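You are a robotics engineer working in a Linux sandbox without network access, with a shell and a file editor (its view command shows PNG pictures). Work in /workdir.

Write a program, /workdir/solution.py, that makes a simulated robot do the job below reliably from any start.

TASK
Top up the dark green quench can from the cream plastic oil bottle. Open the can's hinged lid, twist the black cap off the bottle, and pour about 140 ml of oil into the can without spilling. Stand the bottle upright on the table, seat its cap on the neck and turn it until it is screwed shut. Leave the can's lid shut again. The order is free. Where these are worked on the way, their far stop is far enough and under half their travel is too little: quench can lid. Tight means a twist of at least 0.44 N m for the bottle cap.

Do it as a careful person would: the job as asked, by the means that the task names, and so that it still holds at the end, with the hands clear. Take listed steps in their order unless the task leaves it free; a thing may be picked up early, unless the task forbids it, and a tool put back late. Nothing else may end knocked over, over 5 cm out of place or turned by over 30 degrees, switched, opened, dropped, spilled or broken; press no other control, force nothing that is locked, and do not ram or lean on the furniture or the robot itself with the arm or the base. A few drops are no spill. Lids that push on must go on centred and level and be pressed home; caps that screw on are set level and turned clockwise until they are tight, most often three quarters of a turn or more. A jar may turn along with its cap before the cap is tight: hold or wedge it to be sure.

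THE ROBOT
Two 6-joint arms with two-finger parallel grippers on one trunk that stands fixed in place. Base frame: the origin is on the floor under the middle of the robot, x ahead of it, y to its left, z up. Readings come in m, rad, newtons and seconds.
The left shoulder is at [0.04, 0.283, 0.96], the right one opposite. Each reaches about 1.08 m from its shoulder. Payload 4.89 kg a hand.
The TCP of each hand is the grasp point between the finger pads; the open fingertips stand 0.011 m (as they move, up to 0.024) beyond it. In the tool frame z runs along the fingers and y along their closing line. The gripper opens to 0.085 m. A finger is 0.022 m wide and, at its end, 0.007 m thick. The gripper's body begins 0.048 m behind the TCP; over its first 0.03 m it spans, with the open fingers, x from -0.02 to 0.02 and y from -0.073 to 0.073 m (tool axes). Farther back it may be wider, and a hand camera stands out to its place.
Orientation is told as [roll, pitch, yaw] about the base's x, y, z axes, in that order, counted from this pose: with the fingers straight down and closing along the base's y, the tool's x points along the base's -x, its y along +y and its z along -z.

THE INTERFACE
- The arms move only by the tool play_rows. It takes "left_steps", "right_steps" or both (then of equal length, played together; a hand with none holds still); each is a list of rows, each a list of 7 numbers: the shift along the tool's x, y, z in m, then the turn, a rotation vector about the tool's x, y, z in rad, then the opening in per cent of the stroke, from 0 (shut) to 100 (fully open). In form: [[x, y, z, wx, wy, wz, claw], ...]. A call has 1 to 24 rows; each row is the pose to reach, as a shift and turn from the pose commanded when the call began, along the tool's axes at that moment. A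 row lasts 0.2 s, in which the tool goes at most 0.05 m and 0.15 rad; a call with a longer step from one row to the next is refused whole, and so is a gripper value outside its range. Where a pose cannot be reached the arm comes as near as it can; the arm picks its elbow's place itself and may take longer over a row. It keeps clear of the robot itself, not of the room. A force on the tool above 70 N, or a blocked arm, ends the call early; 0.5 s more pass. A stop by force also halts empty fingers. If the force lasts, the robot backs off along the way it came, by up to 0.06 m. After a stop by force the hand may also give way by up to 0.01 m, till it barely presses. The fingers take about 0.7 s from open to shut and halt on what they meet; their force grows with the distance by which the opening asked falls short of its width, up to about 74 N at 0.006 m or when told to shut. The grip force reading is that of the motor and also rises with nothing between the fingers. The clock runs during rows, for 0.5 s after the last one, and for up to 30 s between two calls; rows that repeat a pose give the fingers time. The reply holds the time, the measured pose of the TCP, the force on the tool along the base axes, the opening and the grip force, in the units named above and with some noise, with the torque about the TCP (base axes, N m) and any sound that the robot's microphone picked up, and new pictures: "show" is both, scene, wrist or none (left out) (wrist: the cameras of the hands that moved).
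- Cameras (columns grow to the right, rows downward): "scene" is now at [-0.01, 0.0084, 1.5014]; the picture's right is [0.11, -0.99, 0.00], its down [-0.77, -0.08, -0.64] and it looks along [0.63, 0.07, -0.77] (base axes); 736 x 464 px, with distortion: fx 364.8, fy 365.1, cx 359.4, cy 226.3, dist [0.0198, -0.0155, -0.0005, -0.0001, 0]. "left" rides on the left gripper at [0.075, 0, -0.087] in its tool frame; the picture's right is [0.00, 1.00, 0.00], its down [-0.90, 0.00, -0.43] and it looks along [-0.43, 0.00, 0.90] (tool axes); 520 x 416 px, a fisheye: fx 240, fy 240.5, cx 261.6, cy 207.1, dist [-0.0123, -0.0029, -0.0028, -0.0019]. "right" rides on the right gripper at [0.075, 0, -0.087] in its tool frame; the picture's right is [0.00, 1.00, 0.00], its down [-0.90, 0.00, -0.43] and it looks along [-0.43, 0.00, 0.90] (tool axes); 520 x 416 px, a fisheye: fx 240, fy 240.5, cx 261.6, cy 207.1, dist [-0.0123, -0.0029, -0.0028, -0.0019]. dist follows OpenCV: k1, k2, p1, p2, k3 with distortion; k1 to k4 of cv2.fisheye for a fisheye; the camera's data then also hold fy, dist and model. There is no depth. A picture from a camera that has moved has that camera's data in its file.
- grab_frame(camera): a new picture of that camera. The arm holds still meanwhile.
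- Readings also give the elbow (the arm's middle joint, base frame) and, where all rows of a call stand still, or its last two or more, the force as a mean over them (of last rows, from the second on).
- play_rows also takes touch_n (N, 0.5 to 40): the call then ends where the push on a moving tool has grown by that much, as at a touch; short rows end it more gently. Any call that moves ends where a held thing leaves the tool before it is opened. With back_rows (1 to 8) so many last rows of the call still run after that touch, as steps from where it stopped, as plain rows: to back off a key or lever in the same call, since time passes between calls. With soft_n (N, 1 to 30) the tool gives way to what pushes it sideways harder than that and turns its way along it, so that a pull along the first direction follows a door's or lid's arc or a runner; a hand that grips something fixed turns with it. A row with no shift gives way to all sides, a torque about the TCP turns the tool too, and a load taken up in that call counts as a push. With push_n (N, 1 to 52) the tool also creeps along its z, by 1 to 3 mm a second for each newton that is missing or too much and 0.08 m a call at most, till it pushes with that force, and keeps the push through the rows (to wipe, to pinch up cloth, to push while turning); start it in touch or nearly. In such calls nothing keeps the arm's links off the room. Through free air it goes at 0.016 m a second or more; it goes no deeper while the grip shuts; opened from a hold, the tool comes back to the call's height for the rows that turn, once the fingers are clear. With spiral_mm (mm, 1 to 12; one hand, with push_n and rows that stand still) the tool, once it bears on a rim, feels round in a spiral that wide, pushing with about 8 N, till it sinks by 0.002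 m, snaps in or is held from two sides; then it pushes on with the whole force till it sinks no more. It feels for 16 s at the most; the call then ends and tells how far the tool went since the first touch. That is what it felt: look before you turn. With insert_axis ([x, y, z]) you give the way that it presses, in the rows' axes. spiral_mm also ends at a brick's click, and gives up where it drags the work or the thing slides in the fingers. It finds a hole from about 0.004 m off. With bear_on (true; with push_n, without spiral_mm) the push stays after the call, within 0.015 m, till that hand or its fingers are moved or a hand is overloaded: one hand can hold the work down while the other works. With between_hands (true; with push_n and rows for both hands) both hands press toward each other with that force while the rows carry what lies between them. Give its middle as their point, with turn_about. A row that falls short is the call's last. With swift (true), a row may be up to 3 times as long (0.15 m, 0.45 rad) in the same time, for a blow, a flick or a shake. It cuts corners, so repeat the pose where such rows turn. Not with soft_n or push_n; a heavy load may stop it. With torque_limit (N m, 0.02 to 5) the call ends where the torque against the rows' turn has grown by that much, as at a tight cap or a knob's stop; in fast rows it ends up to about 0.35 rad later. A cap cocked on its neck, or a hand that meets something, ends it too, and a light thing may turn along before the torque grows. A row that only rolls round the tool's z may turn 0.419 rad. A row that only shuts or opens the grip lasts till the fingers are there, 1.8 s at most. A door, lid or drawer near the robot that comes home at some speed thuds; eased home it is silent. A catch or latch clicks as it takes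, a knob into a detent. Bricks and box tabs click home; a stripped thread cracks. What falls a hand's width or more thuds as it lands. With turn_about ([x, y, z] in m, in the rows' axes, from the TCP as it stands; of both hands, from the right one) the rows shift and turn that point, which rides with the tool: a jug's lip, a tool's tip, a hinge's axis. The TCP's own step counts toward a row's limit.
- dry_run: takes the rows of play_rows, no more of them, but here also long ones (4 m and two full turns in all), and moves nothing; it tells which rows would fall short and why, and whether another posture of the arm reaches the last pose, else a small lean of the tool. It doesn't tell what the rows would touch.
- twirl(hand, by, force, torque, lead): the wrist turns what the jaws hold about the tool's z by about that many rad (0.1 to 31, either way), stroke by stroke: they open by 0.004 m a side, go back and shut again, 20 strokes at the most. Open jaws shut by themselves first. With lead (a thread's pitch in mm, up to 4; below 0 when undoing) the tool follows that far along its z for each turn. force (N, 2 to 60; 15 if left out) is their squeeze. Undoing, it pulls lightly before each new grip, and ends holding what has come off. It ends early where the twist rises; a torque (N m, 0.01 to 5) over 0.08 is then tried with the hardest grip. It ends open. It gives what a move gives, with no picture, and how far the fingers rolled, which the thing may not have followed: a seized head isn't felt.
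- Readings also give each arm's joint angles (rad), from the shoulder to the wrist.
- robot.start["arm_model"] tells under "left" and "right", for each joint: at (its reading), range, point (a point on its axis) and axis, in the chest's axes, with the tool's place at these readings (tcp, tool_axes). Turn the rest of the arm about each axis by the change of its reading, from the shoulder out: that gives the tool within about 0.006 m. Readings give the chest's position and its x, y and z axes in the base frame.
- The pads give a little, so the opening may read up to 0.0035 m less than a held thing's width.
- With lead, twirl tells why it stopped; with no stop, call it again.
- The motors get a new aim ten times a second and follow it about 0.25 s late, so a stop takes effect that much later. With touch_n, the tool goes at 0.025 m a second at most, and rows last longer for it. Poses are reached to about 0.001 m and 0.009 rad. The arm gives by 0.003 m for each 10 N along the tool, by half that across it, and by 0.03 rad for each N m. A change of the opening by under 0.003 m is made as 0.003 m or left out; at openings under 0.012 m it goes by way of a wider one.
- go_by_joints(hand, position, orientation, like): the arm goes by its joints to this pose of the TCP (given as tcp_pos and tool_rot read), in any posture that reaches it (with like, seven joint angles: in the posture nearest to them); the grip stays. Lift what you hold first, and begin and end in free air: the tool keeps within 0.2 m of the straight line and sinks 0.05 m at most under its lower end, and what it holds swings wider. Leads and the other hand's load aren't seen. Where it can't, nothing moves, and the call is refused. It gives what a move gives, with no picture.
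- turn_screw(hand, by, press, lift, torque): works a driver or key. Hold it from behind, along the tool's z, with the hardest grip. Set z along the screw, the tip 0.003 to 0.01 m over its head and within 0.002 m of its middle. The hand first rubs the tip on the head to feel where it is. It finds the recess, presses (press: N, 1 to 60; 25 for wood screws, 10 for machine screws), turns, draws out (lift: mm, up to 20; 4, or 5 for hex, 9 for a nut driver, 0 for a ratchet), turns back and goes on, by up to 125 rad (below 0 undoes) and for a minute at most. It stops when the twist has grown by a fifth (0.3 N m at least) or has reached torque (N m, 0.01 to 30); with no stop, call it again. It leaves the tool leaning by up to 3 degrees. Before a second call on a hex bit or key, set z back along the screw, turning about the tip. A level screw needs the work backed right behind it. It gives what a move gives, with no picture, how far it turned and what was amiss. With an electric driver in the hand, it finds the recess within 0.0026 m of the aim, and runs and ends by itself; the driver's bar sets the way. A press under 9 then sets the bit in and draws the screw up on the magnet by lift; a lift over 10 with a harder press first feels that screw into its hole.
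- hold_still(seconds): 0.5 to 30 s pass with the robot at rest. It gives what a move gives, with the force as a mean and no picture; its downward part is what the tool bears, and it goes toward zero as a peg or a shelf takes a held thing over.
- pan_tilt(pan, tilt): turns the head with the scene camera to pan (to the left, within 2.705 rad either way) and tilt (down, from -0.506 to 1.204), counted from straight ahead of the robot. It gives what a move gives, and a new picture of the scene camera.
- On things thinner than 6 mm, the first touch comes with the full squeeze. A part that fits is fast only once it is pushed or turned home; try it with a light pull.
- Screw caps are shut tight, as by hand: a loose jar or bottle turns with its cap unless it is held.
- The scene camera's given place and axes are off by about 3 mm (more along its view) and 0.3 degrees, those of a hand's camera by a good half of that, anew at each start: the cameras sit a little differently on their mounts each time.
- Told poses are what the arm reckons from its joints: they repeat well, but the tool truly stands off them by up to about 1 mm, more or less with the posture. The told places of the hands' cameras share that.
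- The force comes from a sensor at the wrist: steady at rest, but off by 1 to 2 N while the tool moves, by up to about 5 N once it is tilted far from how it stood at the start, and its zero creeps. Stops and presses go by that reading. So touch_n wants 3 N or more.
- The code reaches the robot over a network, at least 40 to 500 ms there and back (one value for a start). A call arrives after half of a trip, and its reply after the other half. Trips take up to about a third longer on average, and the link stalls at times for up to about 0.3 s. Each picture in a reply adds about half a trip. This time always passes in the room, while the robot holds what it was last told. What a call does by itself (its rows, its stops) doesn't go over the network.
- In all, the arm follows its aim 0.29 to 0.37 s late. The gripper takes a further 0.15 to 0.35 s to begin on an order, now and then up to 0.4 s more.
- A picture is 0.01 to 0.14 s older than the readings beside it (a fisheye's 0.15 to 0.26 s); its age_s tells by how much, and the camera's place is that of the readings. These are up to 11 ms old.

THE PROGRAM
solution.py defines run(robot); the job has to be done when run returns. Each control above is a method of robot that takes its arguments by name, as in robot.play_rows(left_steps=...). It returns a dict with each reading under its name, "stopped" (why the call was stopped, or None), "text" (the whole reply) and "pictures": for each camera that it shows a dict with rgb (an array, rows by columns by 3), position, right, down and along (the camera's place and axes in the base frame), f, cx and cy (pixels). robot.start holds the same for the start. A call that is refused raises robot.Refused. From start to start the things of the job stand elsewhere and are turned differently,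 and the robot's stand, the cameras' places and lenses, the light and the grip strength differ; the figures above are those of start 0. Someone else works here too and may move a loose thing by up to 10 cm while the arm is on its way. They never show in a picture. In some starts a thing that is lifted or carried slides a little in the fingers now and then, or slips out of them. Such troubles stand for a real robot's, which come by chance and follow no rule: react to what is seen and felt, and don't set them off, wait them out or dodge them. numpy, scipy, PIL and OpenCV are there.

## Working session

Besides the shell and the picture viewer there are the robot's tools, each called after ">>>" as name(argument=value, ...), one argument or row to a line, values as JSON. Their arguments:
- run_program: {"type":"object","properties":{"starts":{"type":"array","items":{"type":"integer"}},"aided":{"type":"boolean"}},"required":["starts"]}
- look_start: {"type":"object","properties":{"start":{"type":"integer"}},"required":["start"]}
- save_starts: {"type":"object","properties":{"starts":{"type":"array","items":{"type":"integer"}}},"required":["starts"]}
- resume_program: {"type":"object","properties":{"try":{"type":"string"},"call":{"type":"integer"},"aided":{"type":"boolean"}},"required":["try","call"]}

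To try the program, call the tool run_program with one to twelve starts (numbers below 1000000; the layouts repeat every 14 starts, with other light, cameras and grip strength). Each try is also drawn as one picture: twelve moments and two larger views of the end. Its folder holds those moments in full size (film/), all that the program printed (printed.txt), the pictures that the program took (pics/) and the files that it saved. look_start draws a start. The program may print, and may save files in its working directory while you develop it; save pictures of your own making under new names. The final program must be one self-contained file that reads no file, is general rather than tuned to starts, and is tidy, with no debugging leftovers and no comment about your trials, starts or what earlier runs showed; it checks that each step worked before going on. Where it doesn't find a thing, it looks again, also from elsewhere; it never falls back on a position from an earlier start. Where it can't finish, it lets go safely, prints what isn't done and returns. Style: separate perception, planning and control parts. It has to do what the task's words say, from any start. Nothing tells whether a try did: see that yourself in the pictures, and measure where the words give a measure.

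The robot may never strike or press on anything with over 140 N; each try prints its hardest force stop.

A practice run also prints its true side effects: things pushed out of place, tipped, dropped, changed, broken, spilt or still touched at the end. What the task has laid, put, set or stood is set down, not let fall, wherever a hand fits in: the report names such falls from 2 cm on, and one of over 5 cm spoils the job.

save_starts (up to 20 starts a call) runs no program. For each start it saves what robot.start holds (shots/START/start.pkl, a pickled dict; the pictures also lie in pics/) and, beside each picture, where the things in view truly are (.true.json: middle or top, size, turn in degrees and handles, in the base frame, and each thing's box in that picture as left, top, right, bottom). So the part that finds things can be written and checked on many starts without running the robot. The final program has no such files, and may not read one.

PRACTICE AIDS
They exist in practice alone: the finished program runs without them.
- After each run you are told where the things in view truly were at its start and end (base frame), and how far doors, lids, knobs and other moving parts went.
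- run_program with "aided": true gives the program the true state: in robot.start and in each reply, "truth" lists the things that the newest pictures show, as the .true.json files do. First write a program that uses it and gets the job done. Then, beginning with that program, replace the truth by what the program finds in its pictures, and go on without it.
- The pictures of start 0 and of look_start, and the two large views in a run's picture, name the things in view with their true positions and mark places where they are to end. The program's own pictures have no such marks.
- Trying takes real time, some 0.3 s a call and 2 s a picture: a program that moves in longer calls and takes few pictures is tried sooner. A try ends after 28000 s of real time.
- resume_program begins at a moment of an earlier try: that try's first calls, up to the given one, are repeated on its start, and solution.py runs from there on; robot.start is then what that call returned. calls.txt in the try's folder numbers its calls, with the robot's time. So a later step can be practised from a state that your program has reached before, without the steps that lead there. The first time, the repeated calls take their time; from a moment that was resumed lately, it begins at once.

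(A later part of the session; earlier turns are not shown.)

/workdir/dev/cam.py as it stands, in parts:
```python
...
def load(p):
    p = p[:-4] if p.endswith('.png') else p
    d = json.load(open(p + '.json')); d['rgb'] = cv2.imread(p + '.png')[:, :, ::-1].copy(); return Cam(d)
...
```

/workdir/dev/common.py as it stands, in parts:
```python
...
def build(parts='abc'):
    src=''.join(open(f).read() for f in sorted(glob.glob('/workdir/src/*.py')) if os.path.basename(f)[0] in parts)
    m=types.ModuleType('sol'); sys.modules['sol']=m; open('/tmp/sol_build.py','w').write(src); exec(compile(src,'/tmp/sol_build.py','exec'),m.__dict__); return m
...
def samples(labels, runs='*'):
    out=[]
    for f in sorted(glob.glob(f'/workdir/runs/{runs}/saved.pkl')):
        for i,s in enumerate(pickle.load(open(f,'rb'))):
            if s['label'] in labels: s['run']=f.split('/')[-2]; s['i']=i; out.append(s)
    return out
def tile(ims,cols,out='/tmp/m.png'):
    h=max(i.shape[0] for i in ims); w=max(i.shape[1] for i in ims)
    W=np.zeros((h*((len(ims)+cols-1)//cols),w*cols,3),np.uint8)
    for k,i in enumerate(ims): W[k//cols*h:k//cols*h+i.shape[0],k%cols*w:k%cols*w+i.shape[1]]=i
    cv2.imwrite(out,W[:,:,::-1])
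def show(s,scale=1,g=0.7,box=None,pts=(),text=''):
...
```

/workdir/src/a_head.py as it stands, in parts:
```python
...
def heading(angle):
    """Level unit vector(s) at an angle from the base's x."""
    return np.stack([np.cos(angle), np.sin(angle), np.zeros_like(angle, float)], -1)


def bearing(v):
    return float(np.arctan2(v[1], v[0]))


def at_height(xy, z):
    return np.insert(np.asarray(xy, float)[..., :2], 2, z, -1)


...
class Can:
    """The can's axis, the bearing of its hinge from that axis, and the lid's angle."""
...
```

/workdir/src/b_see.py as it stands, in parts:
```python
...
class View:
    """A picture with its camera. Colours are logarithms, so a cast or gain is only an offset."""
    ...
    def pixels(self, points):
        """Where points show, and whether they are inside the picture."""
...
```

```bash
cd /workdir && cat src/c_plan.py
```

```text
# ======================================================================================
# Planning. "Ease" is clearance or joint room over the amount wished for: 1 is comfortable,
# 0 is a collision or a limit.
# ======================================================================================

GRIP_HEIGHT = 0.10                  # of the holding hand on the bottle
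CARRY_LIFT = 0.055
CAP_GRIP_Z = TABLE_Z + CAP_TOP + 0.008
LID_OPEN = LID_STOP - np.radians(1.5)
KNOB_OPENING, FULL_OPENING = 0.047, 0.085
KNOB_STANDOFF, BOTTLE_STANDOFF = 0.05, 0.11
MOST_TILT = np.radians(112)
LEAST_EASE = 0.3


def cylinder_distance(points, middle, axis, radius, half_length):
    offset = points - middle
    along = offset @ axis
    radial = np.sqrt(np.maximum(np.sum(offset ** 2, -1) - along ** 2, 0.0)) - radius
    axial = np.abs(along) - half_length
    return np.hypot(np.maximum(radial, 0), np.maximum(axial, 0)) + np.minimum(np.maximum(radial, axial), 0)


def standing_distance(points, xy, radius, height):
    return cylinder_distance(points, at_height(xy, TABLE_Z), UP, radius, height)


@dataclass
class World:
    """What the arms have to keep clear of."""
    table: Table
    can: Can
    bottle: object                  # its place, or None while it is held
    tins: list
    spheres: object = None          # the other arm: centres and radii
    knob: bool = True

    def distance(self, points):
        to_edge = TABLE_HALF[0] - self.table.local(points)[..., 0]
        beam = np.hypot(np.maximum(to_edge + 0.02, 0), np.maximum(np.abs(points[..., 2] - 1.255) - 0.06, 0))
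        can = self.can
        parts = [points[..., 2] - TABLE_Z, to_edge + 0.06, beam,
                 standing_distance(points, can.xy, CAN_RADIUS, RIM_Z - TABLE_Z),
                 cylinder_distance(points, can.lid_centre, can.lid_axes[:, 2], LID_RADIUS, 0.002)]
        parts += [standing_distance(points, tin, 0.048, 0.035) for tin in self.tins]
        if self.knob:
            parts.append(np.linalg.norm(points - can.knob, axis=-1) - KNOB_RADIUS)
        if self.bottle is not None:
            parts += [standing_distance(points, self.bottle, r, h) for r, h in ((0.035, 0.14), (0.02, CAP_TOP))]
        if self.spheres is not None:
            centres, radii = self.spheres
            parts.append((cdist(points.reshape(-1, 3), centres) - radii).min(-1).reshape(points.shape[:-1]) - 0.015)
        return np.min(parts, 0)


def hand_outline(opening, loaded):
    """Spheres round the hand, and the bottle in it: x, y, z, radius, clearance wished for."""
    half, tip = opening / 2, 0.012 - 0.013 * (opening / FULL_OPENING) ** 2
    spheres = [(0, 0, -0.068, 0.02, 0.012), (0.082, 0, -0.1, 0.023, 0.02), (0.055, 0, -0.113, 0.018, 0.02),
               (-0.043, 0, -0.102, 0.026, 0.02)] + [(0, 0, z, 0.042, 0.02) for z in (-0.115, -0.15, -0.19)]
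    for side in (-1, 1):
        spheres += [(0, side * (half + 0.005), z, 0.012, 0.009) for z in (tip, tip - 0.014, tip - 0.028)]
        spheres += [(0, side * (half + 0.012), -0.038, 0.017, 0.015), (0, side * 0.035, -0.085, 0.022, 0.02),
                    (0, side * (0.042 + 0.28 * half), -0.063, 0.021, 0.02)]
    if loaded:
        spheres += [(h - GRIP_HEIGHT, 0, 0, r, 0.012) for h, r in
                    ((0.02, 0.04), (0.055, 0.036), (0.09, 0.036), (0.122, 0.035), (0.155, 0.024), (0.185, 0.018))]
    return np.array(spheres)


class Body:
    """One arm's kinematics and outline. Joint vectors have seven entries, the third unused.

    A level grip with the camera on top needs the wrist flipped: its sixth entry is then negative.
    """
    UPPER, FORE, SIDE, WRIST, HAND = 0.425, 0.392, 0.134, 0.1, 0.2421

    def __init__(self, side, start):
        model = start["arm_model"][side]
        self.sign = 1.0 if side == "left" else -1.0
        self.base = np.add(model["point"][0], start["chest position"])
        self.limits = np.array(model["range"], float)

    def forward(self, q):
        """Tool poses, and points along the arm from the upper arm to the wrist."""
        swing = spin(2, -self.sign * q[..., 0])
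        inward = -self.sign * self.SIDE * swing[..., 1]
        elbow = self.base + self.UPPER * (swing @ spin(1, q[..., 1]))[..., 2]
        wrist = elbow + self.FORE * (swing @ spin(1, q[..., 1] + q[..., 3]))[..., 2]
        axes = swing @ spin(1, q[..., 1] + q[..., 3] - q[..., 4])
        flange = wrist + inward + self.WRIST * axes[..., 0]
        axes = axes @ spin(0, self.sign * (q[..., 5] - np.pi / 2)) @ spin(2, self.sign * q[..., 6]) @ TOOL_DOWN
        points = [self.base + inward + (elbow - self.base) * k for k in (0.5, 0.75, 1.0)]
        points += [elbow + (wrist - elbow) * k for k in np.linspace(0, 1, 6)]
        points += [wrist + inward / 2, wrist + inward, flange]
        return pose_at(flange + self.HAND * axes[..., 2], axes), np.stack(points, -2)

    def inverse(self, pose, flipped):
        """Joint vectors for poses; NaN where out of reach."""
        axes, s = pose[..., :3, :3], self.sign
        flange = pose[..., :3, 3] - self.HAND * axes[..., 2] - self.base
        with np.errstate(invalid="ignore"):
            swing = np.arctan2(flange[..., 1], flange[..., 0]) + s * np.arcsin(
                self.SIDE / np.hypot(flange[..., 0], flange[..., 1]))
            axes = spin(2, -swing) @ axes
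            z, flip = axes[..., 2], -1.0 if flipped else 1.0
            bend = flip * np.arccos(np.clip(-s * z[..., 1], -1, 1))
            pitch = np.arctan2(-flip * z[..., 0], -flip * z[..., 2])
            out = np.sum(flange * heading(swing), -1) - self.WRIST * np.cos(pitch)
            up = flange[..., 2] + self.WRIST * np.sin(pitch)
            elbow = np.arccos((out ** 2 + up ** 2 - self.UPPER ** 2 - self.FORE ** 2) / (2 * self.UPPER * self.FORE))
        lean = np.arctan2(out, up) - np.arctan2(self.FORE * np.sin(elbow), self.UPPER + self.FORE * np.cos(elbow))
        roll = spin(0, s * (np.pi / 2 - bend)) @ spin(1, -pitch) @ axes @ TOOL_DOWN
        return np.stack([-s * swing, lean, 0 * lean, elbow, wrap(lean + elbow - pitch - 1.8) + 1.8, bend,
                         s * np.arctan2(roll[..., 1, 0], roll[..., 0, 0])], -1)

    def outline(self, q, opening, loaded=False):
        """Centres, radii and wished clearances of spheres round the arm; the hand's come last."""
        pose, links = self.forward(q)
        hand = hand_outline(opening, loaded)
        centres = np.concatenate([links, place(pose[..., None, :, :], hand[:, :3])], -2)
        return centres, np.append(np.full(12, 0.06), hand[:, 3]), np.append(np.full(12, 0.035), hand[:, 4])

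    def ease(self, q, world, opening, loaded=False):
        """The least of joint room, distance from singular postures and clearance, at most 1."""
        room = np.delete(np.minimum(q - self.limits[:, 0], self.limits[:, 1] - q), 2, -1).min(-1) / 0.2
        ease = np.nan_to_num(np.min([room, q[..., 3] / 0.4 - 0.2, np.abs(np.sin(q[..., 5])) / 0.4], 0), nan=-1.0)
        ease, fit = np.minimum(ease, 1.0), ease > 0
        if fit.any():
            centres, radii, wished = self.outline(q[fit], opening, loaded)
            clear = world.distance(centres) - radii
            clear[:, 8:] = np.minimum(clear[:, 8:], centres[:, 8:, 0] - radii[8:] - 0.14)
            own = np.linalg.norm(centres[:, 12:19, None] - centres[:, None, 4:9], axis=-1).min(-1)
            clear[:, 12:19] = np.minimum(clear[:, 12:19], own - radii[12:19] - 0.05)
            ease[fit] = np.minimum(ease[fit], (clear / wished).min(-1))
        return ease

    def path_ease(self, poses, flipped, world, opening, loaded=False):
        """Ease of paths given as poses [path, step]; `world` may be a list with one for each step."""
        q = self.inverse(poses, flipped)
        worlds = world if isinstance(world, list) else [world] * q.shape[1]
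        ease = np.where(np.abs(np.diff(q, axis=1)).max((1, 2), initial=0.0) < 2.0, 1.0, -1.0)
        ease[np.isnan(q).any((1, 2))] = -1.0
        for step, surroundings in enumerate(worlds):
            fit = ease > 0
            ease[fit] = np.minimum(ease[fit], self.ease(q[fit, step], surroundings, opening, loaded))
        return ease


def choose(ease, cost, what):
    """Index of the choice with the most ease less cost, and that value."""
    value = np.where(ease >= LEAST_EASE, ease - cost, -np.inf)
    if not np.isfinite(value).any():
        raise Trouble(f"no clear way to {what}")
    return int(np.argmax(value)), float(value.max())


def plan_route(body, world, start, goal, opening, loaded):
    """Joint vectors to pass from start to goal (in one posture), by raised corners where needed."""
    def corners(q):
        pose = body.forward(q)[0]
        up, back = combinations([0.0, 0.05, 0.12, 0.22], [0.0, 0.08, 0.18])
        inward = unit(at_height(body.base - pose[:3, 3], 0.0))
        return body.inverse(shifted(pose, np.outer(up, UP) + np.outer(back, inward)), q[5] < 0)

    def legs(a, b, samples):
        q = a[..., None, :] + np.linspace(0, 1, samples)[:, None] * (b - a)[..., None, :]
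        return body.ease(q, world, opening, loaded).min(-1), np.nan_to_num(np.linalg.norm(b - a, axis=-1))

    def settled(ease):
        return np.where(ease >= ends - 0.05, 1.0, ease - max(0.0, min(ends - LEAST_EASE, 0.1)))

    ends = body.ease(np.array([start, goal]), world, opening, loaded).min()
    if settled(legs(start, goal, 40)[0]) == 1.0:
        return [start, goal]
    first, last = corners(start)[:, None], corners(goal)[None]
    parts = [legs(start, first, 12), legs(first, last, 36), legs(last, goal, 12)]
    ease = settled(np.minimum(np.minimum(parts[0][0], parts[1][0]), parts[2][0]))
    best, _ = choose(ease.ravel(), 0.05 * sum(length for _, length in parts).ravel(), "move the arm there")
    i, j = np.unravel_index(best, ease.shape)
    return [start, first[i, 0], last[0, j], goal]


def hanging(point, yaw):
    """Fingers down, the camera on the side of this bearing."""
    return pose_at(point, frame(-UP, heading(yaw)))


def level(point, facing):
    """Fingers level towards this bearing, the camera on top."""
    return pose_at(point, frame(heading(facing), UP))


def rest_pose(body, flipped):
    """High up near the robot, out of the other arm's way; the wrist is flipped here."""
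    joints = [-0.4, -0.3, 0, 1.9, 0.03, -0.8, 0] if flipped else [-0.45, -0.3, 0, 1.5, 1.2, np.pi / 2, -0.45]
    return body.forward(np.array(joints, float))[0]


def plan_view(body, world, target, distance):
    """A pose from which the hand's camera looks down at the target as steeply as it can."""
    lean, side, yaw = combinations([0.0, 0.2, 0.4, 0.6], [-0.8, 0.0, 0.8], np.radians(np.arange(0, 360, 30)))
    home = bearing(body.base - target)
    sight = np.sin(lean)[:, None] * heading(home + side) + np.outer(np.cos(lean), UP)
    axes = frame(-sight, heading(home + yaw)) @ spin(1, CAMERA_TILT - 0.2)
    poses = pose_at(target + distance * sight - axes @ CAMERA_AT, axes)
    best, value = choose(body.path_ease(poses[:, None], False, world, FULL_OPENING),
                         0.4 * lean + 0.02 * np.abs(wrap(yaw)) + 0.01 * np.abs(side), "look from above")
    return poses[best], value


@dataclass
class KnobGrip:
    """The hand's attitude to the lid: turned about the lid's normal, and pivoting on the knob."""
    twist: object
    lean_shut: object
    lean_open: object
    widest: float

    def pose(self, can):
        lean = self.lean_shut + (self.lean_open - self.lean_shut) * can.angle / self.widest
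        axes = can.lid_axes @ spin(2, self.twist) @ spin(1, lean) @ TOOL_DOWN
        return backed(pose_at(can.knob, axes), 0.008)


def plan_swing(body, world, widest):
    """How to hold the knob so that the hand can follow the lid between shut and this angle."""
    twist, shut, wide = (np.radians(a) for a in
                         combinations(np.arange(-180, 180, 10), np.arange(-60, 61, 20), np.arange(-115, 116, 2.5)))
    cans = [world.can.opened(a) for a in np.linspace(widest, 0, 7)]
    worlds = [replace(world, can=can, knob=False) for can in cans[:1] + cans + cans[-1:]]
    end = KnobGrip(twist, shut, wide, widest).pose(cans[0])
    fit = body.ease(body.inverse(end, False), worlds[0], KNOB_OPENING) >= LEAST_EASE
    twist, shut, wide = twist[fit], shut[fit], wide[fit]
    path = [KnobGrip(twist, shut, wide, widest).pose(can) for can in cans]
    path = np.stack([backed(path[0], KNOB_STANDOFF)] + path + [backed(path[-1], KNOB_STANDOFF)], 1)
    slant = np.arccos(np.clip(-path[:, :, 2, 2], -1, 1)).max(1)
    cost = 0.08 * np.abs(np.sin(twist)) + 0.04 * (np.abs(shut) + np.abs(wide) + np.abs(wide - shut)) + 0.1 * slant
    best, value = choose(body.path_ease(path, False, worlds, KNOB_OPENING), cost, "swing the lid")
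    return KnobGrip(twist[best], shut[best], wide[best], widest), value


def plan_opening(body, world):
    """The swing that opens the lid as near to its stop as the arm reaches with some ease."""
    for widest in LID_OPEN - np.radians(np.arange(0, 30, 2.5)):
        with suppress(Trouble):
            grip, value = plan_swing(body, world, widest)
            if value > 0.2:
                return grip, value - 5 * (LID_OPEN - widest)
    raise Trouble("no clear way to swing the lid")


def holding_ease(body, world, places, facings):
    """Ease of coming to a standing bottle from the side, and of lifting it."""
    grips = level(at_height(places, TABLE_Z + GRIP_HEIGHT), facings)
    free = replace(world, bottle=None)
    way_in = np.stack([backed(grips, d) for d in (BOTTLE_STANDOFF, BOTTLE_STANDOFF / 2, 0.0)], 1)
    return np.minimum(body.path_ease(way_in, True, free, FULL_OPENING),
                      body.path_ease(shifted(grips, CARRY_LIFT * UP)[:, None], True, free, FULL_OPENING, True))


def awkwardness(body, places, facings):
    """How far a level hand points away from straight out of its arm."""
    out = np.asarray(places)[..., :2] - body.base[:2]
    return np.abs(wrap(facings - np.arctan2(out[..., 1], out[..., 0])))


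def plan_grasp(body, world):
    """The bearing along which to take the bottle."""
    facings = np.radians(np.arange(-110, 111, 5))
    best, value = choose(holding_ease(body, world, world.bottle, facings),
                         0.1 * awkwardness(body, world.bottle, facings), "reach the bottle")
    return facings[best], value


def cap_views(xy, yaw):
    """Two poses, a quarter turn apart, with the camera straight above this place."""
    yaws = np.stack([yaw - np.pi / 4, yaw + np.pi / 4], -1)
    return hanging(at_height(xy, CAP_GRIP_Z + 0.055)[..., None, :] - CAMERA_AT[0] * heading(yaws), yaws)


def middle_yaw(body, xy):
    """The yaw of a hanging hand at which its last joint is in the middle of its range."""
    return np.pi - body.sign * body.inverse(hanging(at_height(xy, CAP_GRIP_Z), np.pi), False)[..., 6]


def plan_bench(holder, turner, world):
    """Where and along which bearing one hand holds the standing bottle while the other turns its cap."""
    places = world.table.grid(0.03, 0.07)
    if world.bottle is not None:
        places = np.vstack([world.bottle, places])
    start = places[0] if world.bottle is not None else world.can.xy
    free = replace(world, bottle=None)
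    yaw = np.nan_to_num(middle_yaw(turner, places))
    turns = hanging(at_height(places, CAP_GRIP_Z)[:, None], yaw[:, None] + np.linspace(-2.4, 2.4, 7))
    ease = np.minimum(turner.path_ease(turns, False, free, 0.06),
                      turner.path_ease(cap_views(places, yaw), False, free, FULL_OPENING))
    ease = np.minimum(ease, (standing_distance(at_height(places, TABLE_Z), world.can.xy, 0.085, 1.0) - 0.035) / 0.04)
    for tin in world.tins:
        ease = np.minimum(ease, (np.linalg.norm(places - tin, axis=-1) - 0.08) / 0.03)
    index, facings = combinations(np.flatnonzero(ease >= LEAST_EASE), np.radians(np.arange(-90, 91, 10)))
    if not len(index):
        raise Trouble("no room to work on the cap")
    carry = np.linalg.norm(places[index] - start, axis=-1)
    ease = np.minimum(ease[index], holding_ease(holder, world, places[index], facings))
    cost = 0.1 * awkwardness(holder, places[index], facings) + 0.4 * carry + 0.08 * (carry > 0)
    for _ in range(len(index)):
        best, value = choose(ease, cost, "work on the cap with both hands")
        xy, facing = places[index[best]], facings[best]
        held = holder.outline(holder.inverse(level(at_height(xy, TABLE_Z + GRIP_HEIGHT), facing), True), FULL_OPENING)
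        beside = turner.path_ease(cap_views(xy, yaw[index[best]])[None], False,
                                  replace(free, spheres=held[:2]), FULL_OPENING)[0]
        if beside >= ease[best] - 0.1:
            return xy, facing, value
        ease[best] = beside
    raise Trouble("no room to work on the cap")


@dataclass
class Pour:
    """The level hand points along `facing` and rolls one way or the other (`sense`)."""
    facing: object
    sense: object
    TILTS = np.radians([0, 40, 55, 70, 90, 115])
    LIP_BACK = [0.115, 0.028, 0.022, 0.018, 0.015, 0.012]       # from the can's axis
    LIP_OVER = [0.075, 0.075, 0.062, 0.05, 0.038, 0.03]         # above its rim

    def pose(self, can_xy, tilt, mouth=(BOTTLE_HEIGHT - GRIP_HEIGHT, 0.0, 0.0)):
        """The hand's pose at this tilt, for a bottle whose mouth lies at `mouth` in the tool's axes."""
        upright = frame(heading(self.facing), UP)
        sense = np.asarray(self.sense, float)[..., None]
        lip = (at_height(can_xy, RIM_Z + np.interp(tilt, self.TILTS, self.LIP_OVER))
               - np.interp(tilt, self.TILTS, self.LIP_BACK) * sense * upright[..., 1])
        axes = upright @ spin(2, self.sense * tilt)
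        return pose_at(place(pose_at(lip, axes), -(mouth + sense * [0.0, MOUTH_RADIUS, 0.0])), axes)

    def lookout(self, can_xy):
        """A pose short of the can, with the bottle upright, from which the camera sees the rim."""
        return shifted(backed(self.pose(can_xy, 0.0), 0.08), 0.04 * UP)


def plan_pour(body, world):
    facings, senses = combinations(np.radians(np.arange(-100, 101, 5)), [-1.0, 1.0])
    ways, xy = Pour(facings, senses), world.can.xy
    path = np.stack([ways.lookout(xy)] + [ways.pose(xy, t) for t in np.linspace(0, MOST_TILT, 9)], 1)
    across = np.cos(facings - senses * np.pi / 2 - world.can.hinge)
    best, value = choose(body.path_ease(path, True, replace(world, bottle=None), 0.07, True),
                         0.1 * awkwardness(body, path[:, -1, :3, 3], facings) + 0.05 * (1 - across), "pour")
    return Pour(facings[best], senses[best]), value


def plan_wait(body, world, busy):
    """Where the hand with the cap waits over the table, clear of the spheres that the other arm sweeps."""
    places = world.table.grid(0.05, 0.07)
    index, height = combinations(np.arange(len(places)), [0.08, 0.2, 0.32, 0.45])
    poses = hanging(at_height(places[index], TABLE_Z + height), np.nan_to_num(middle_yaw(body, places[index])))
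    ease = body.path_ease(poses[:, None], False, replace(world, spheres=(busy[0], busy[1] + 0.04)), 0.04)
    ease = np.minimum(ease, np.linalg.norm(places[index] - world.can.xy, axis=-1) / 0.14)
    if ease.max() < 0.8:
        return rest_pose(body, False)
    return poses[choose(ease, 0.5 * height - 0.3 * np.minimum(world.table.margin(places[index]), 0.15), "wait")[0]]
```

```bash
cd /workdir && cat src/d_control.py dev/x1.py dev/common.py
```

```text
# ======================================================================================
# Control
# ======================================================================================

ROWS_A_CALL = 20


class Link:
    """The robot and its latest readings."""

    def __init__(self, robot):
        self.robot, self.readings = robot, robot.start

    def call(self, name, **arguments):
        reply = getattr(self.robot, name)(**arguments)
        if "left_tcp_pos" in reply:
            self.readings = reply
        return reply

    def look(self, camera, settle=True):
        if settle:
            self.call("hold_still", seconds=0.5)
        return View(self.call("grab_frame", camera=camera)["pictures"][camera])


class Arm:
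    def __init__(self, link, side):
        self.link, self.side = link, side
        self.body = Body(side, link.readings)
        self.aim = self.pose                 # the pose last commanded
        self.opening = FULL_OPENING          # the opening last commanded

    def reading(self, name):
        return np.asarray(self.link.readings[f"{self.side}_{name}"], float)

    @property
    def pose(self):
        return pose_at(self.reading("tcp_pos"), from_rpy(self.reading("tool_rot")))

    @property
    def joints(self):
        return self.reading("joint angles")

    @property
    def flipped(self):
        return self.joints[5] < 0

    @property
    def width(self):
        return float(self.reading("grip_width"))

    def spheres(self, loaded=False):
        return self.body.outline(self.joints, self.width, loaded)[:2]

    def look(self, settle=True):
        return self.link.look(self.side, settle)

    def force(self, seconds=0.5):
        self.link.call("hold_still", seconds=seconds)
        return self.reading("mean force")

    def play(self, poses, opening=None, **options):
        """Go through the poses, one a row. Returns why the robot stopped early, or None."""
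        if opening is not None:
            self.opening = opening
        claw = float(np.clip(100 * self.opening / FULL_OPENING, 0, 100))
        for first in range(0, len(poses), ROWS_A_CALL):
            part = np.asarray(poses[first:first + ROWS_A_CALL])
            steps = np.linalg.inv(self.aim) @ part
            rows = np.column_stack([steps[:, :3, 3], turn_of(steps[:, :3, :3]), np.full(len(part), claw)])
            stopped = self.link.call("play_rows", **{f"{self.side}_steps": rows.tolist()}, **options)["stopped"]
            self.aim = part[-1]
            if stopped or "push_n" in options:
                self.recover_aim()
            if stopped:
                return stopped
        return None

    def recover_aim(self):
        """After the robot has changed the commanded pose by itself, take it from the readings."""
        pose = self.pose
        if pose[:3, 2] @ self.aim[:3, 2] > np.cos(0.025):
            pose[:3, :3] = frame(self.aim[:3, 2], pose[:3, 0])
        self.aim = pose

    def follow(self, poses, opening=None):
        """Go through the poses and make sure of having arrived."""
        stopped = self.play(poses, opening)
        if not stopped and not self.is_at(poses[-1]):
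            self.link.call("hold_still", seconds=1.0)
        if stopped or not self.is_at(poses[-1]):
            self.recover_aim()
            raise Trouble(f"the {self.side} arm did not get there ({stopped or 'it fell short'})")

    def is_at(self, pose):
        miss = np.linalg.inv(pose) @ self.pose
        return norm(miss[:3, 3]) < 0.015 and norm(turn_of(miss[:3, :3])) < 0.05

    def line(self, goal, step):
        """Poses along the straight way to the goal, about `step` apart."""
        shift, swing = goal[:3, 3] - self.aim[:3, 3], turn_of(self.aim[:3, :3].T @ goal[:3, :3])
        count = int(max(norm(shift), norm(swing) / 3) / step) + 1
        return [pose_at(self.aim[:3, 3] + k * shift, self.aim[:3, :3] @ turn(k * swing))
                for k in np.arange(1, count + 1) / count]

    def move(self, goal, step=0.02, opening=None):
        self.follow(self.line(goal, step), opening)

    def trim(self, goal):
        """Take out what the arm lags behind its aim, so that it truly stands at the goal."""
        for _ in range(2):
            self.link.call("hold_still", seconds=0.5)
            self.play(self.line(goal @ np.linalg.inv(self.pose) @ self.aim, 0.01))

    def set_opening(self, opening):
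        self.play([self.aim] * 4, opening)

    def travel(self, goal, flipped, world, opening=None, loaded=False, step=0.044):
        """Go to a pose along a clear way, flipping the wrist at the resting place if need be."""
        if flipped != self.flipped:
            self.travel(rest_pose(self.body, self.flipped), self.flipped, world, opening)
            self.flip()
        end = self.body.inverse(goal, flipped)
        if np.isnan(end).any():
            raise Trouble(f"out of the {self.side} arm's reach")
        corners = np.array(plan_route(self.body, world, self.joints, end, max(self.width, opening or 0.0), loaded))
        fine = np.concatenate([np.linspace(a, b, 100, endpoint=False) for a, b in zip(corners, corners[1:])] + [[end]])
        poses = self.body.forward(fine)[0]
        poses = poses + (self.aim - poses[0]) * np.linspace(1, 0, len(poses))[:, None, None] * [0, 0, 0, 1]
        hops = np.linalg.inv(poses[:-1]) @ poses[1:]
        covered = np.cumsum(np.maximum(np.linalg.norm(hops[:, :3, 3], axis=1),
                                       np.linalg.norm(turn_of(hops[:, :3, :3]), axis=1) / 2.8))
        marks = np.linspace(0, covered[-1], int(covered[-1] / (0.9 * step)) + 2)[1:-1]
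        self.follow(list(poses[np.searchsorted(covered, marks) + 1]) + [goal], opening)
        if norm(self.pose[:3, 3] - goal[:3, 3]) > 0.002:
            self.recover_aim()
            self.move(goal)

    def flip(self):
        flipped = not self.flipped
        goal = rest_pose(self.body, flipped)
        self.link.call("go_by_joints", hand=self.side, position=goal[:3, 3].tolist(),
                       orientation=to_rpy(goal[:3, :3]).tolist(), like=self.body.inverse(goal, flipped).tolist())
        self.aim = goal
        if self.flipped != flipped or not self.is_at(goal):
            self.recover_aim()
            raise Trouble(f"the {self.side} wrist did not flip")

    def twirl(self, **arguments):
        reply = self.link.call("twirl", hand=self.side, **arguments)
        self.link.call("hold_still", seconds=0.5)
        self.recover_aim()
        return reply


import pickle
np.set_printoptions(precision=4, suppress=True)
SAVED = []
def truth(link):
    t = link.call('grab_frame', camera='scene')['truth'] if link.readings is not link.robot.start else link.readings['truth']
    return {x['name']: x for x in (t['things'] if isinstance(t, dict) else t)}
class X:
    def __init__(s, robot):
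        s.link = Link(robot); s.arms = {k: Arm(s.link, k) for k in ('left', 'right')}; s.T = {}
        s.note(robot.start)
        call = s.link.call
        def spy(name, **kw):
            r = call(name, **kw)
            s.note(r)
            if r.get('stopped') or name in ('twirl', 'go_by_joints') or 'sound' in r['text'] or 'hear' in r['text']:
                print('   [%s]' % name, [l for l in r['text'].split('\n') if not l.startswith(('left_', 'right_', 'chest', 'head', 'left joints', 'right joints'))])
            s.last = r
            return r
        s.link.call = spy
    def note(s, r):
        t = r.get('truth') or []
        for x in (t['things'] if isinstance(t, dict) else t): s.T[x['name']] = x
    def look(s, arm, label, settle=True, **extra):
        v = arm.look(settle); pic = s.last['pictures'][arm.side]
        SAVED.append(dict(label=label, pic=pic, T=dict(s.T), pose=arm.pose, side=arm.side, time=s.last.get('time_s'), width=arm.width, **extra))
        return v
    def can(s):
        lid = s.T['quench can lid']; ax = np.array(lid['axis']); xy = np.array(s.T['oil quench can']['centre'][:2])
        h = bearing(np.cross(ax, UP))
        if heading(h)[:2] @ (np.array(lid['pivot'][:2]) - xy) < 0: h += np.pi
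        return Can(np.array(lid['pivot'][:2]) - HINGE_OUT * heading(h)[:2], h, np.radians(lid['now']))
    def bottle(s): return np.array(s.T['quenching oil bottle']['centre'][:2])
    def other(s, arm): return s.arms['left' if arm.side == 'right' else 'right']
    def go(s, arm, goal, flipped, **kw): arm.travel(goal, flipped, replace(s.w, spheres=s.other(arm).spheres()), **kw)
    def rest(s, arm): s.go(arm, rest_pose(arm.body, arm.flipped), arm.flipped)
    def swing(s, arm, grip, a0, a1):
        can = s.w.can
        s.go(arm, backed(grip.pose(can), KNOB_STANDOFF), False, opening=KNOB_OPENING)
        s.look(arm, 'knob_standoff'); s.w.can = can = s.can()
        arm.move(grip.pose(can), 0.015); f0 = arm.force(); arm.set_opening(0.0204); print('knob width', arm.width, arm.reading('grasp_force'), arm.force() - f0)
        A = np.linspace(can.angle, a1, 5) if a1 > 0 else np.append(np.linspace(can.angle, 0.1, 4), 0.0)
        for a, b in zip(A, A[1:]):
            arm.follow([grip.pose(can.opened(x)) for x in np.linspace(a, b, 7)[1:]]); print('  ', round(np.degrees(b)), arm.force() - f0, arm.width)
        s.w.can = can.opened(a1)
        arm.set_opening(KNOB_OPENING); arm.move(backed(arm.aim, KNOB_STANDOFF)); s.look(arm, 'knob_after'); print('lid now', s.T['quench can lid']['now'], s.T['oil quench can'])
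    def run(s):
        v = View(s.link.readings['pictures']['scene']); table = find_table([v])[0]
        s.w = w = World(table, s.can(), s.bottle(), spot_tins(v, table)); L, R = s.arms['left'], s.arms['right']
        s.rest(L)
        s.go(R, plan_view(R.body, w, at_height(w.can.xy, LID_Z), 0.2)[0], False); s.look(R, 'lid_top'); w.can = s.can()
        grip, _ = plan_opening(R.body, w); print(grip)
        s.swing(R, grip, 0, grip.widest)
        s.go(R, plan_view(R.body, w, at_height(w.can.xy, LID_Z), 0.24)[0], False, opening=FULL_OPENING); s.look(R, 'open_top'); w.can = s.can()
        plans = []
        for H in (L, R):
            with suppress(Trouble):
                g, b, p = plan_grasp(H.body, w), plan_bench(H.body, s.other(H).body, w), plan_pour(H.body, w)
                plans.append((g[-1] + b[-1] + p[-1], H, g[0], b[:2], p[0]))
        _, H, facing, (xy, bench), pour = max(plans, key=lambda p: p[0]); C = s.other(H); print('holder', H.side, facing, xy, bench, pour)
        s.rest(C)
        for k in range(3):
            hold = level(at_height(w.bottle, TABLE_Z + GRIP_HEIGHT), facing)
            s.go(H, backed(hold, BOTTLE_STANDOFF), True, opening=FULL_OPENING); s.look(H, 'bottle_standoff')
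            moved = norm(s.bottle() - w.bottle); w.bottle = s.bottle()
            if moved < 0.01: break
            print('MOVED', moved); facing = plan_grasp(H.body, w)[0]
        xy, bench, _ = plan_bench(H.body, C.body, w)
        hold = level(at_height(w.bottle, TABLE_Z + GRIP_HEIGHT), facing)
        H.move(hold); s.look(H, 'bottle_between'); H.set_opening(0.0); print('bottle', H.width); s.look(H, 'bottle_held')
        if norm(xy - w.bottle) > 0.005:
            w.bottle = None
            H.move(shifted(hold, CARRY_LIFT * UP), 0.01); s.look(H, 'bottle_lifted')
            hold = level(at_height(xy, TABLE_Z + GRIP_HEIGHT), bench)
            s.go(H, shifted(hold, CARRY_LIFT * UP), True, loaded=True, step=0.025); s.look(H, 'bottle_carried')
            H.move(shifted(hold, 0.025 * UP)); print(H.play(H.line(shifted(hold, -0.004 * UP), 0.002), touch_n=4), H.pose[:3, 3])
            H.set_opening(FULL_OPENING); H.move(hold); H.set_opening(0.0); s.look(H, 'bottle_held')
        w.bottle = xy
        yaw = middle_yaw(C.body, xy)
        for p in cap_views(xy, yaw): s.go(C, p, False, opening=0.06); s.look(C, 'cap_top')
        cap = np.array(s.T['bottle cap']['centre'][:2]); print('cap', cap, hold[:3, 3])
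        top = hanging(at_height(cap, CAP_GRIP_Z), yaw)
        C.move(shifted(top, 0.045 * UP)); C.move(top, 0.01); C.trim(top); f0 = C.force(); s.look(H, 'cap_between'); C.set_opening(0.0); print('cap', C.width, C.force() - f0)
        s.look(C, 'cap_gripped')
        for k in range(3):
            r = C.twirl(by=-8.0, force=40, torque=2.0, lead=-3.0)
            if r['stopped']: break
        C.opening = 0.0; off = C.pose; print('off', off[:3, 3], C.joints, C.width); s.look(C, 'cap_off'); s.look(H, 'cap_off_side')
        C.move(shifted(off, 0.045 * UP), 0.008); s.look(C, 'cap_lifted'); s.look(H, 'open_held')
        s.go(C, cap_views(xy, yaw)[0], False); s.look(C, 'mouth_top')
        path = np.array([shifted(hold, CARRY_LIFT * UP), pour.lookout(w.can.xy)] + [pour.pose(w.can.xy, t) for t in np.linspace(0, MOST_TILT, 4)])
        q = H.body.inverse(path, True); q = np.concatenate([np.linspace(q[0], q[1], 6), q[2:]]); c, r, _ = H.body.outline(q, 0.07, True)
        wait = plan_wait(C.body, w, (c.reshape(-1, 3), np.tile(r, len(c)))); print('wait', wait[:3, 3]); s.go(C, wait, False); s.look(C, 'cap_wait')
        w.bottle = None
        H.move(shifted(hold, CARRY_LIFT * UP), 0.01); s.look(H, 'open_lifted')
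        s.go(H, pour.lookout(w.can.xy), True, loaded=True, step=0.025); s.look(H, 'lookout'); w.can = s.can()
        H.move(pour.pose(w.can.xy, 0.0)); s.look(H, 'pour', tilt=0.0)
        def tilt_to(a, b): H.follow([pour.pose(w.can.xy, np.radians(t)) for t in np.linspace(a, b, int(abs(b - a) / 4) + 2)[1:]])
        tilt_to(0, 51); a = 51; ml = 0.0; rate = 0.0; t = s.link.readings['time_s']
        while a < 110:
            f1 = H.force()[2]; t1 = s.link.readings['time_s']; s.look(H, 'pour', False, tilt=a); f2 = H.force(1.5)[2]; t2 = s.link.readings['time_s']
            new = (f2 - f1) / (t2 - t1 - 0.5) / 9.81 / 0.88 * 1000
            if new > 3.5 or ml > 0: ml += new * (t2 - t)
            t = t2; print('  tilt', a, 'rate', round(new, 1), 'ml', round(ml), f1, f2, t2)
            if ml + 1.5 * new > 135: break
            b = a + (3 if ml == 0 else 1.5 if new < 5 else 0.7); tilt_to(a, b); a = b
        tilt_to(a, a - 15); s.link.call('hold_still', seconds=2); s.look(H, 'pour', tilt=a - 15); tilt_to(a - 15, 45); s.link.call('hold_still', seconds=3); s.look(H, 'pour', tilt=45)
        tilt_to(45, 0); H.move(pour.lookout(w.can.xy)); s.look(H, 'lookout')
        s.go(H, shifted(hold, CARRY_LIFT * UP), True, loaded=True, step=0.025); s.look(H, 'open_lifted')
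        H.move(shifted(hold, 0.025 * UP)); print(H.play(H.line(shifted(hold, -0.004 * UP), 0.002), touch_n=4), H.pose[:3, 3], hold[:3, 3])
        H.set_opening(FULL_OPENING); H.move(hold); H.set_opening(0.0); s.look(H, 'open_held'); w.bottle = xy
        s.go(C, cap_views(xy, yaw)[0], False); s.look(C, 'mouth_top')
        b = s.T['quenching oil bottle']; print(b, s.T['bottle cap'], C.pose[:3, 3])
        seat = hanging(at_height(s.bottle(), off[2, 3]), yaw)
        C.move(shifted(seat, 0.04 * UP)); C.move(shifted(seat, 0.012 * UP), 0.01); C.trim(shifted(seat, 0.012 * UP)); s.look(H, 'cap_over'); s.look(C, 'cap_over_top'); print(s.T['bottle cap'])
        f0 = C.force(); print(C.play(C.line(shifted(seat, -0.008 * UP), 0.002), touch_n=5), C.pose[:3, 3] - off[:3, 3], C.force() - f0); s.look(H, 'cap_seated'); print(s.T['bottle cap'])
        for k in range(3):
            r = C.twirl(by=8.0, force=30, torque=0.8, lead=3.0); print(C.pose[:3, 3], C.width); s.look(H, 'cap_shut'); print(s.T['bottle cap'], s.T['quenching oil bottle'])
            if r['stopped']: break
        C.set_opening(0.06); C.move(shifted(C.aim, 0.06 * UP)); s.look(H, 'cap_done'); s.rest(C)
        H.set_opening(FULL_OPENING); H.move(backed(hold, BOTTLE_STANDOFF)); s.look(H, 'bottle_left'); s.rest(H)
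        s.go(R, plan_view(R.body, w, at_height(w.can.xy, LID_Z), 0.24)[0], False, opening=FULL_OPENING); s.look(R, 'open_top_after'); w.can = s.can(); print('lid', np.degrees(w.can.angle))
        grip, _ = plan_swing(R.body, w, w.can.angle)
        s.swing(R, grip, w.can.angle, 0.0)
        s.rest(R)
def run(robot):
    try: X(robot).run()
    finally: pickle.dump(SAVED, open('saved.pkl', 'wb'))
import sys, json, pickle, time, types, glob, os
import numpy as np
def build(parts='abc'):
    src=''.join(open(f).read() for f in sorted(glob.glob('/workdir/src/*.py')) if os.path.basename(f)[0] in parts)
    m=types.ModuleType('sol'); sys.modules['sol']=m; open('/tmp/sol_build.py','w').write(src); exec(compile(src,'/tmp/sol_build.py','exec'),m.__dict__); return m
def shot(n):
    d=pickle.load(open(f'/workdir/shots/{n}/start.pkl','rb'))
    T={}
    for c in ('scene','left','right'):
        for t in json.load(open(f'/workdir/shots/{n}/pics/000_{c}.true.json'))['things']: T[t['name']]=t
    return d,T
import cv2
def samples(labels, runs='*'):
    out=[]
    for f in sorted(glob.glob(f'/workdir/runs/{runs}/saved.pkl')):
        for i,s in enumerate(pickle.load(open(f,'rb'))):
            if s['label'] in labels: s['run']=f.split('/')[-2]; s['i']=i; out.append(s)
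    return out
def tile(ims,cols,out='/tmp/m.png'):
    h=max(i.shape[0] for i in ims); w=max(i.shape[1] for i in ims)
    W=np.zeros((h*((len(ims)+cols-1)//cols),w*cols,3),np.uint8)
    for k,i in enumerate(ims): W[k//cols*h:k//cols*h+i.shape[0],k%cols*w:k%cols*w+i.shape[1]]=i
    cv2.imwrite(out,W[:,:,::-1])
def show(s,scale=1,g=0.7,box=None,pts=(),text=''):
    im=(255*(np.asarray(s['pic']['rgb'])/255.)**g).astype(np.uint8); o=np.zeros(2)
    if box is not None:
        x,y,r=map(int,box); im=cv2.copyMakeBorder(im,400,400,400,400,0)[y+400-r:y+400+r,x+400-r:x+400+r]; o=np.array([x-r,y-r])
    im=np.ascontiguousarray(cv2.resize(im,None,fx=scale,fy=scale,interpolation=cv2.INTER_CUBIC if scale>1 else cv2.INTER_AREA))
    for P,col in pts:
        for p in np.reshape(P,(-1,2)):
            if np.isfinite(p).all() and np.abs(p).max()<3000: cv2.circle(im,tuple(np.round(((p-o+.5)*scale-.5)*16).astype(int)),12,col,-1,cv2.LINE_AA,4)
    cv2.putText(im,f"{s['run'][:3]}_{s['run'][9:]} {s['i']} {s['label']} {text}",(3,12),0,0.42,(255,255,0),1); return im
```

```bash
cd /workdir && cat > dev/v1.py <<'EOF'
import sys; sys.path.insert(0,'/workdir/dev')
from common import *
S=build('abc')
def can_of(T):
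    lid=T['quench can lid']; ax=np.array(lid['axis']); xy=np.array(T['oil quench can']['centre'][:2])
    h=S.bearing(np.cross(ax,S.UP))
    if S.heading(h)[:2]@(np.array(lid['pivot'][:2])-xy)<0: h+=np.pi
    return S.Can(np.array(lid['pivot'][:2])-S.HINGE_OUT*S.heading(h)[:2],h,np.radians(lid['now']))
if __name__=='__main__':
    ims=[]
    for s in samples(sys.argv[1].split(',')):
        v=S.View(s['pic']); c=can_of(s['T'])
        uv=v.pixels(S.at_height(c.xy,S.LID_Z))[0]
        ims.append(show(s,2,0.6,(uv[0],uv[1],int(sys.argv[2])),text='%.0f'%np.degrees(c.angle)))
    print(len(ims)); tile(ims[:int(sys.argv[4]) if len(sys.argv)>4 else 99],int(sys.argv[3]))
EOF
python dev/v1.py lid_top 90 4; python - <<'EOF'
import pickle
s=pickle.load(open('/workdir/runs/011_start1/saved.pkl','rb'))
for k,v in s[0]['T'].items(): print(k,v)
EOF
```

```text
11
quench can lid {'name': 'quench can lid', 'centre': [0.792, -0.243, 0.976], 'handles': [[0.787, -0.216, 1.0]], 'moves': 'turns', 'axis': [0.99, 0.17, 0.0], 'pivot': [0.802, -0.303, 0.974], 'now': -0.0, 'shut_open': [0.0, 105.0]}
quenching oil bottle {'name': 'quenching oil bottle', 'centre': [0.67, 0.146, 0.889], 'size': [0.07, 0.07, 0.198], 'yaw': -51.0, 'tilt': 0, 'foot_top_z': [0.79, 0.988]}
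oil quench can {'name': 'oil quench can', 'centre': [0.792, -0.245, 0.88], 'size': [0.12, 0.12, 0.18], 'yaw': -170.0, 'tilt': 0, 'foot_top_z': [0.79, 0.97]}
welding table {'name': 'welding table', 'top': [0.823, 0.01, 0.79], 'size': [0.68, 0.475], 'yaw': -90.0}
bottle cap {'name': 'bottle cap', 'centre': [0.67, 0.146, 0.983], 'size': [0.036, 0.036, 0.016], 'yaw': -51.0, 'tilt': 0, 'foot_top_z': [0.975, 0.991]}
```

View /tmp/m.png

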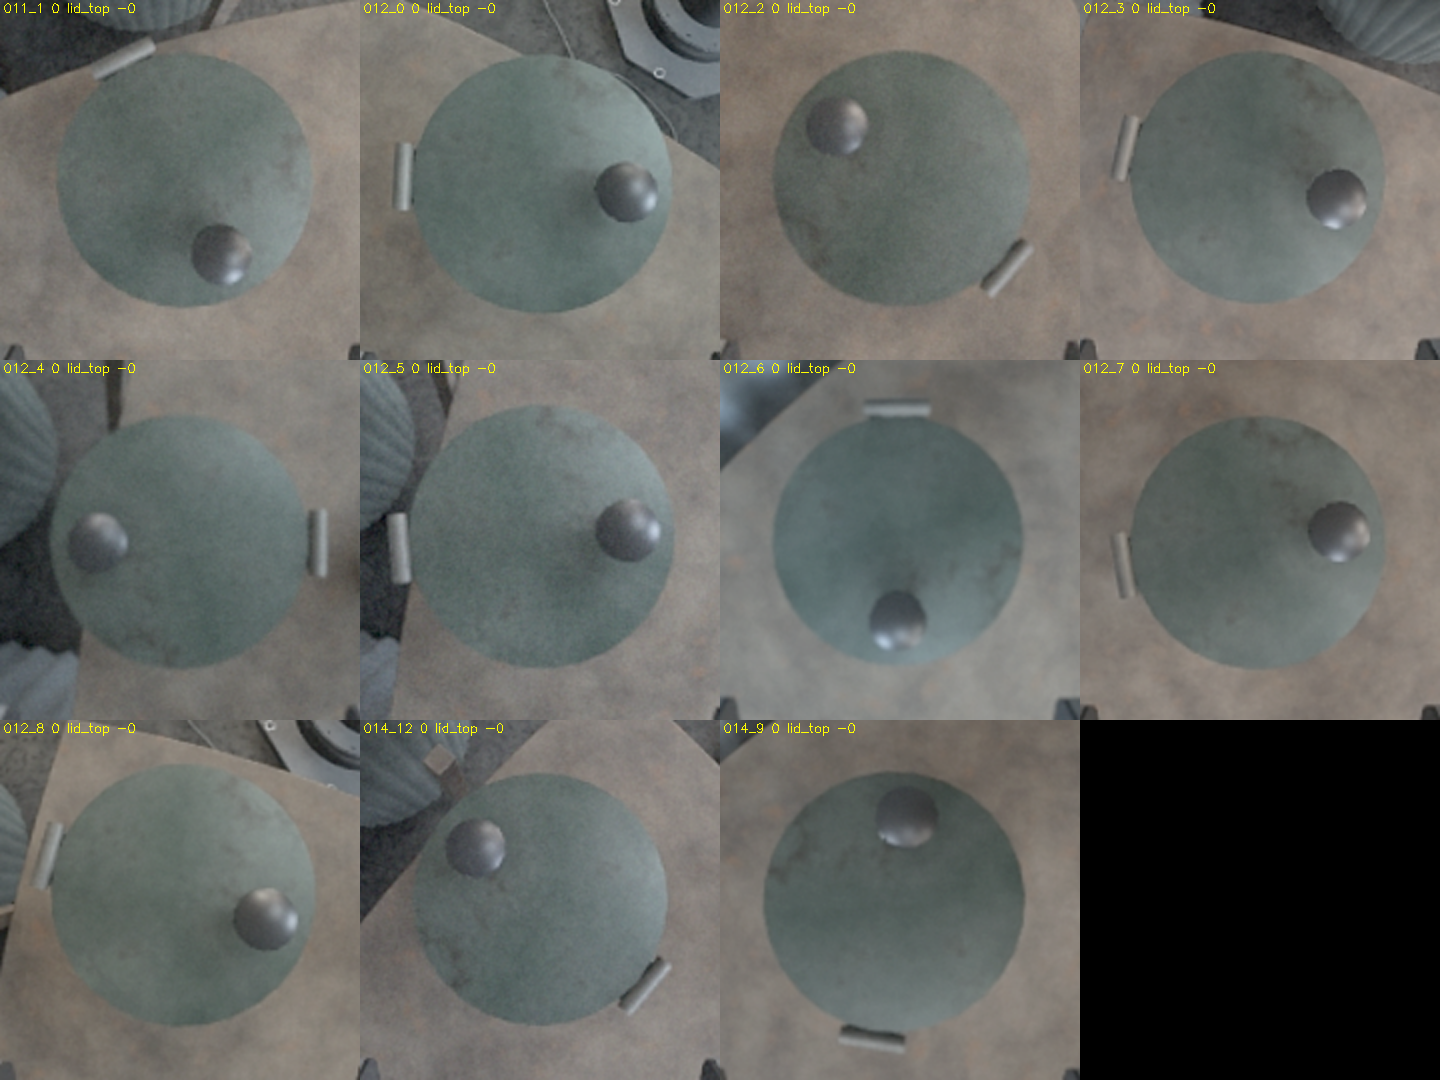

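```bash
cd /workdir && python dev/v1.py open_top,open_top_after 140 3 6 && cp /tmp/m.png /tmp/m1.png && python - <<'EOF'
import sys; sys.path.insert(0,'/workdir/dev')
from common import *
ims=[show(s,1,0.6) for s in samples(['lookout'])[::2]]
tile(ims,3)
EOF
```

```text
17
```

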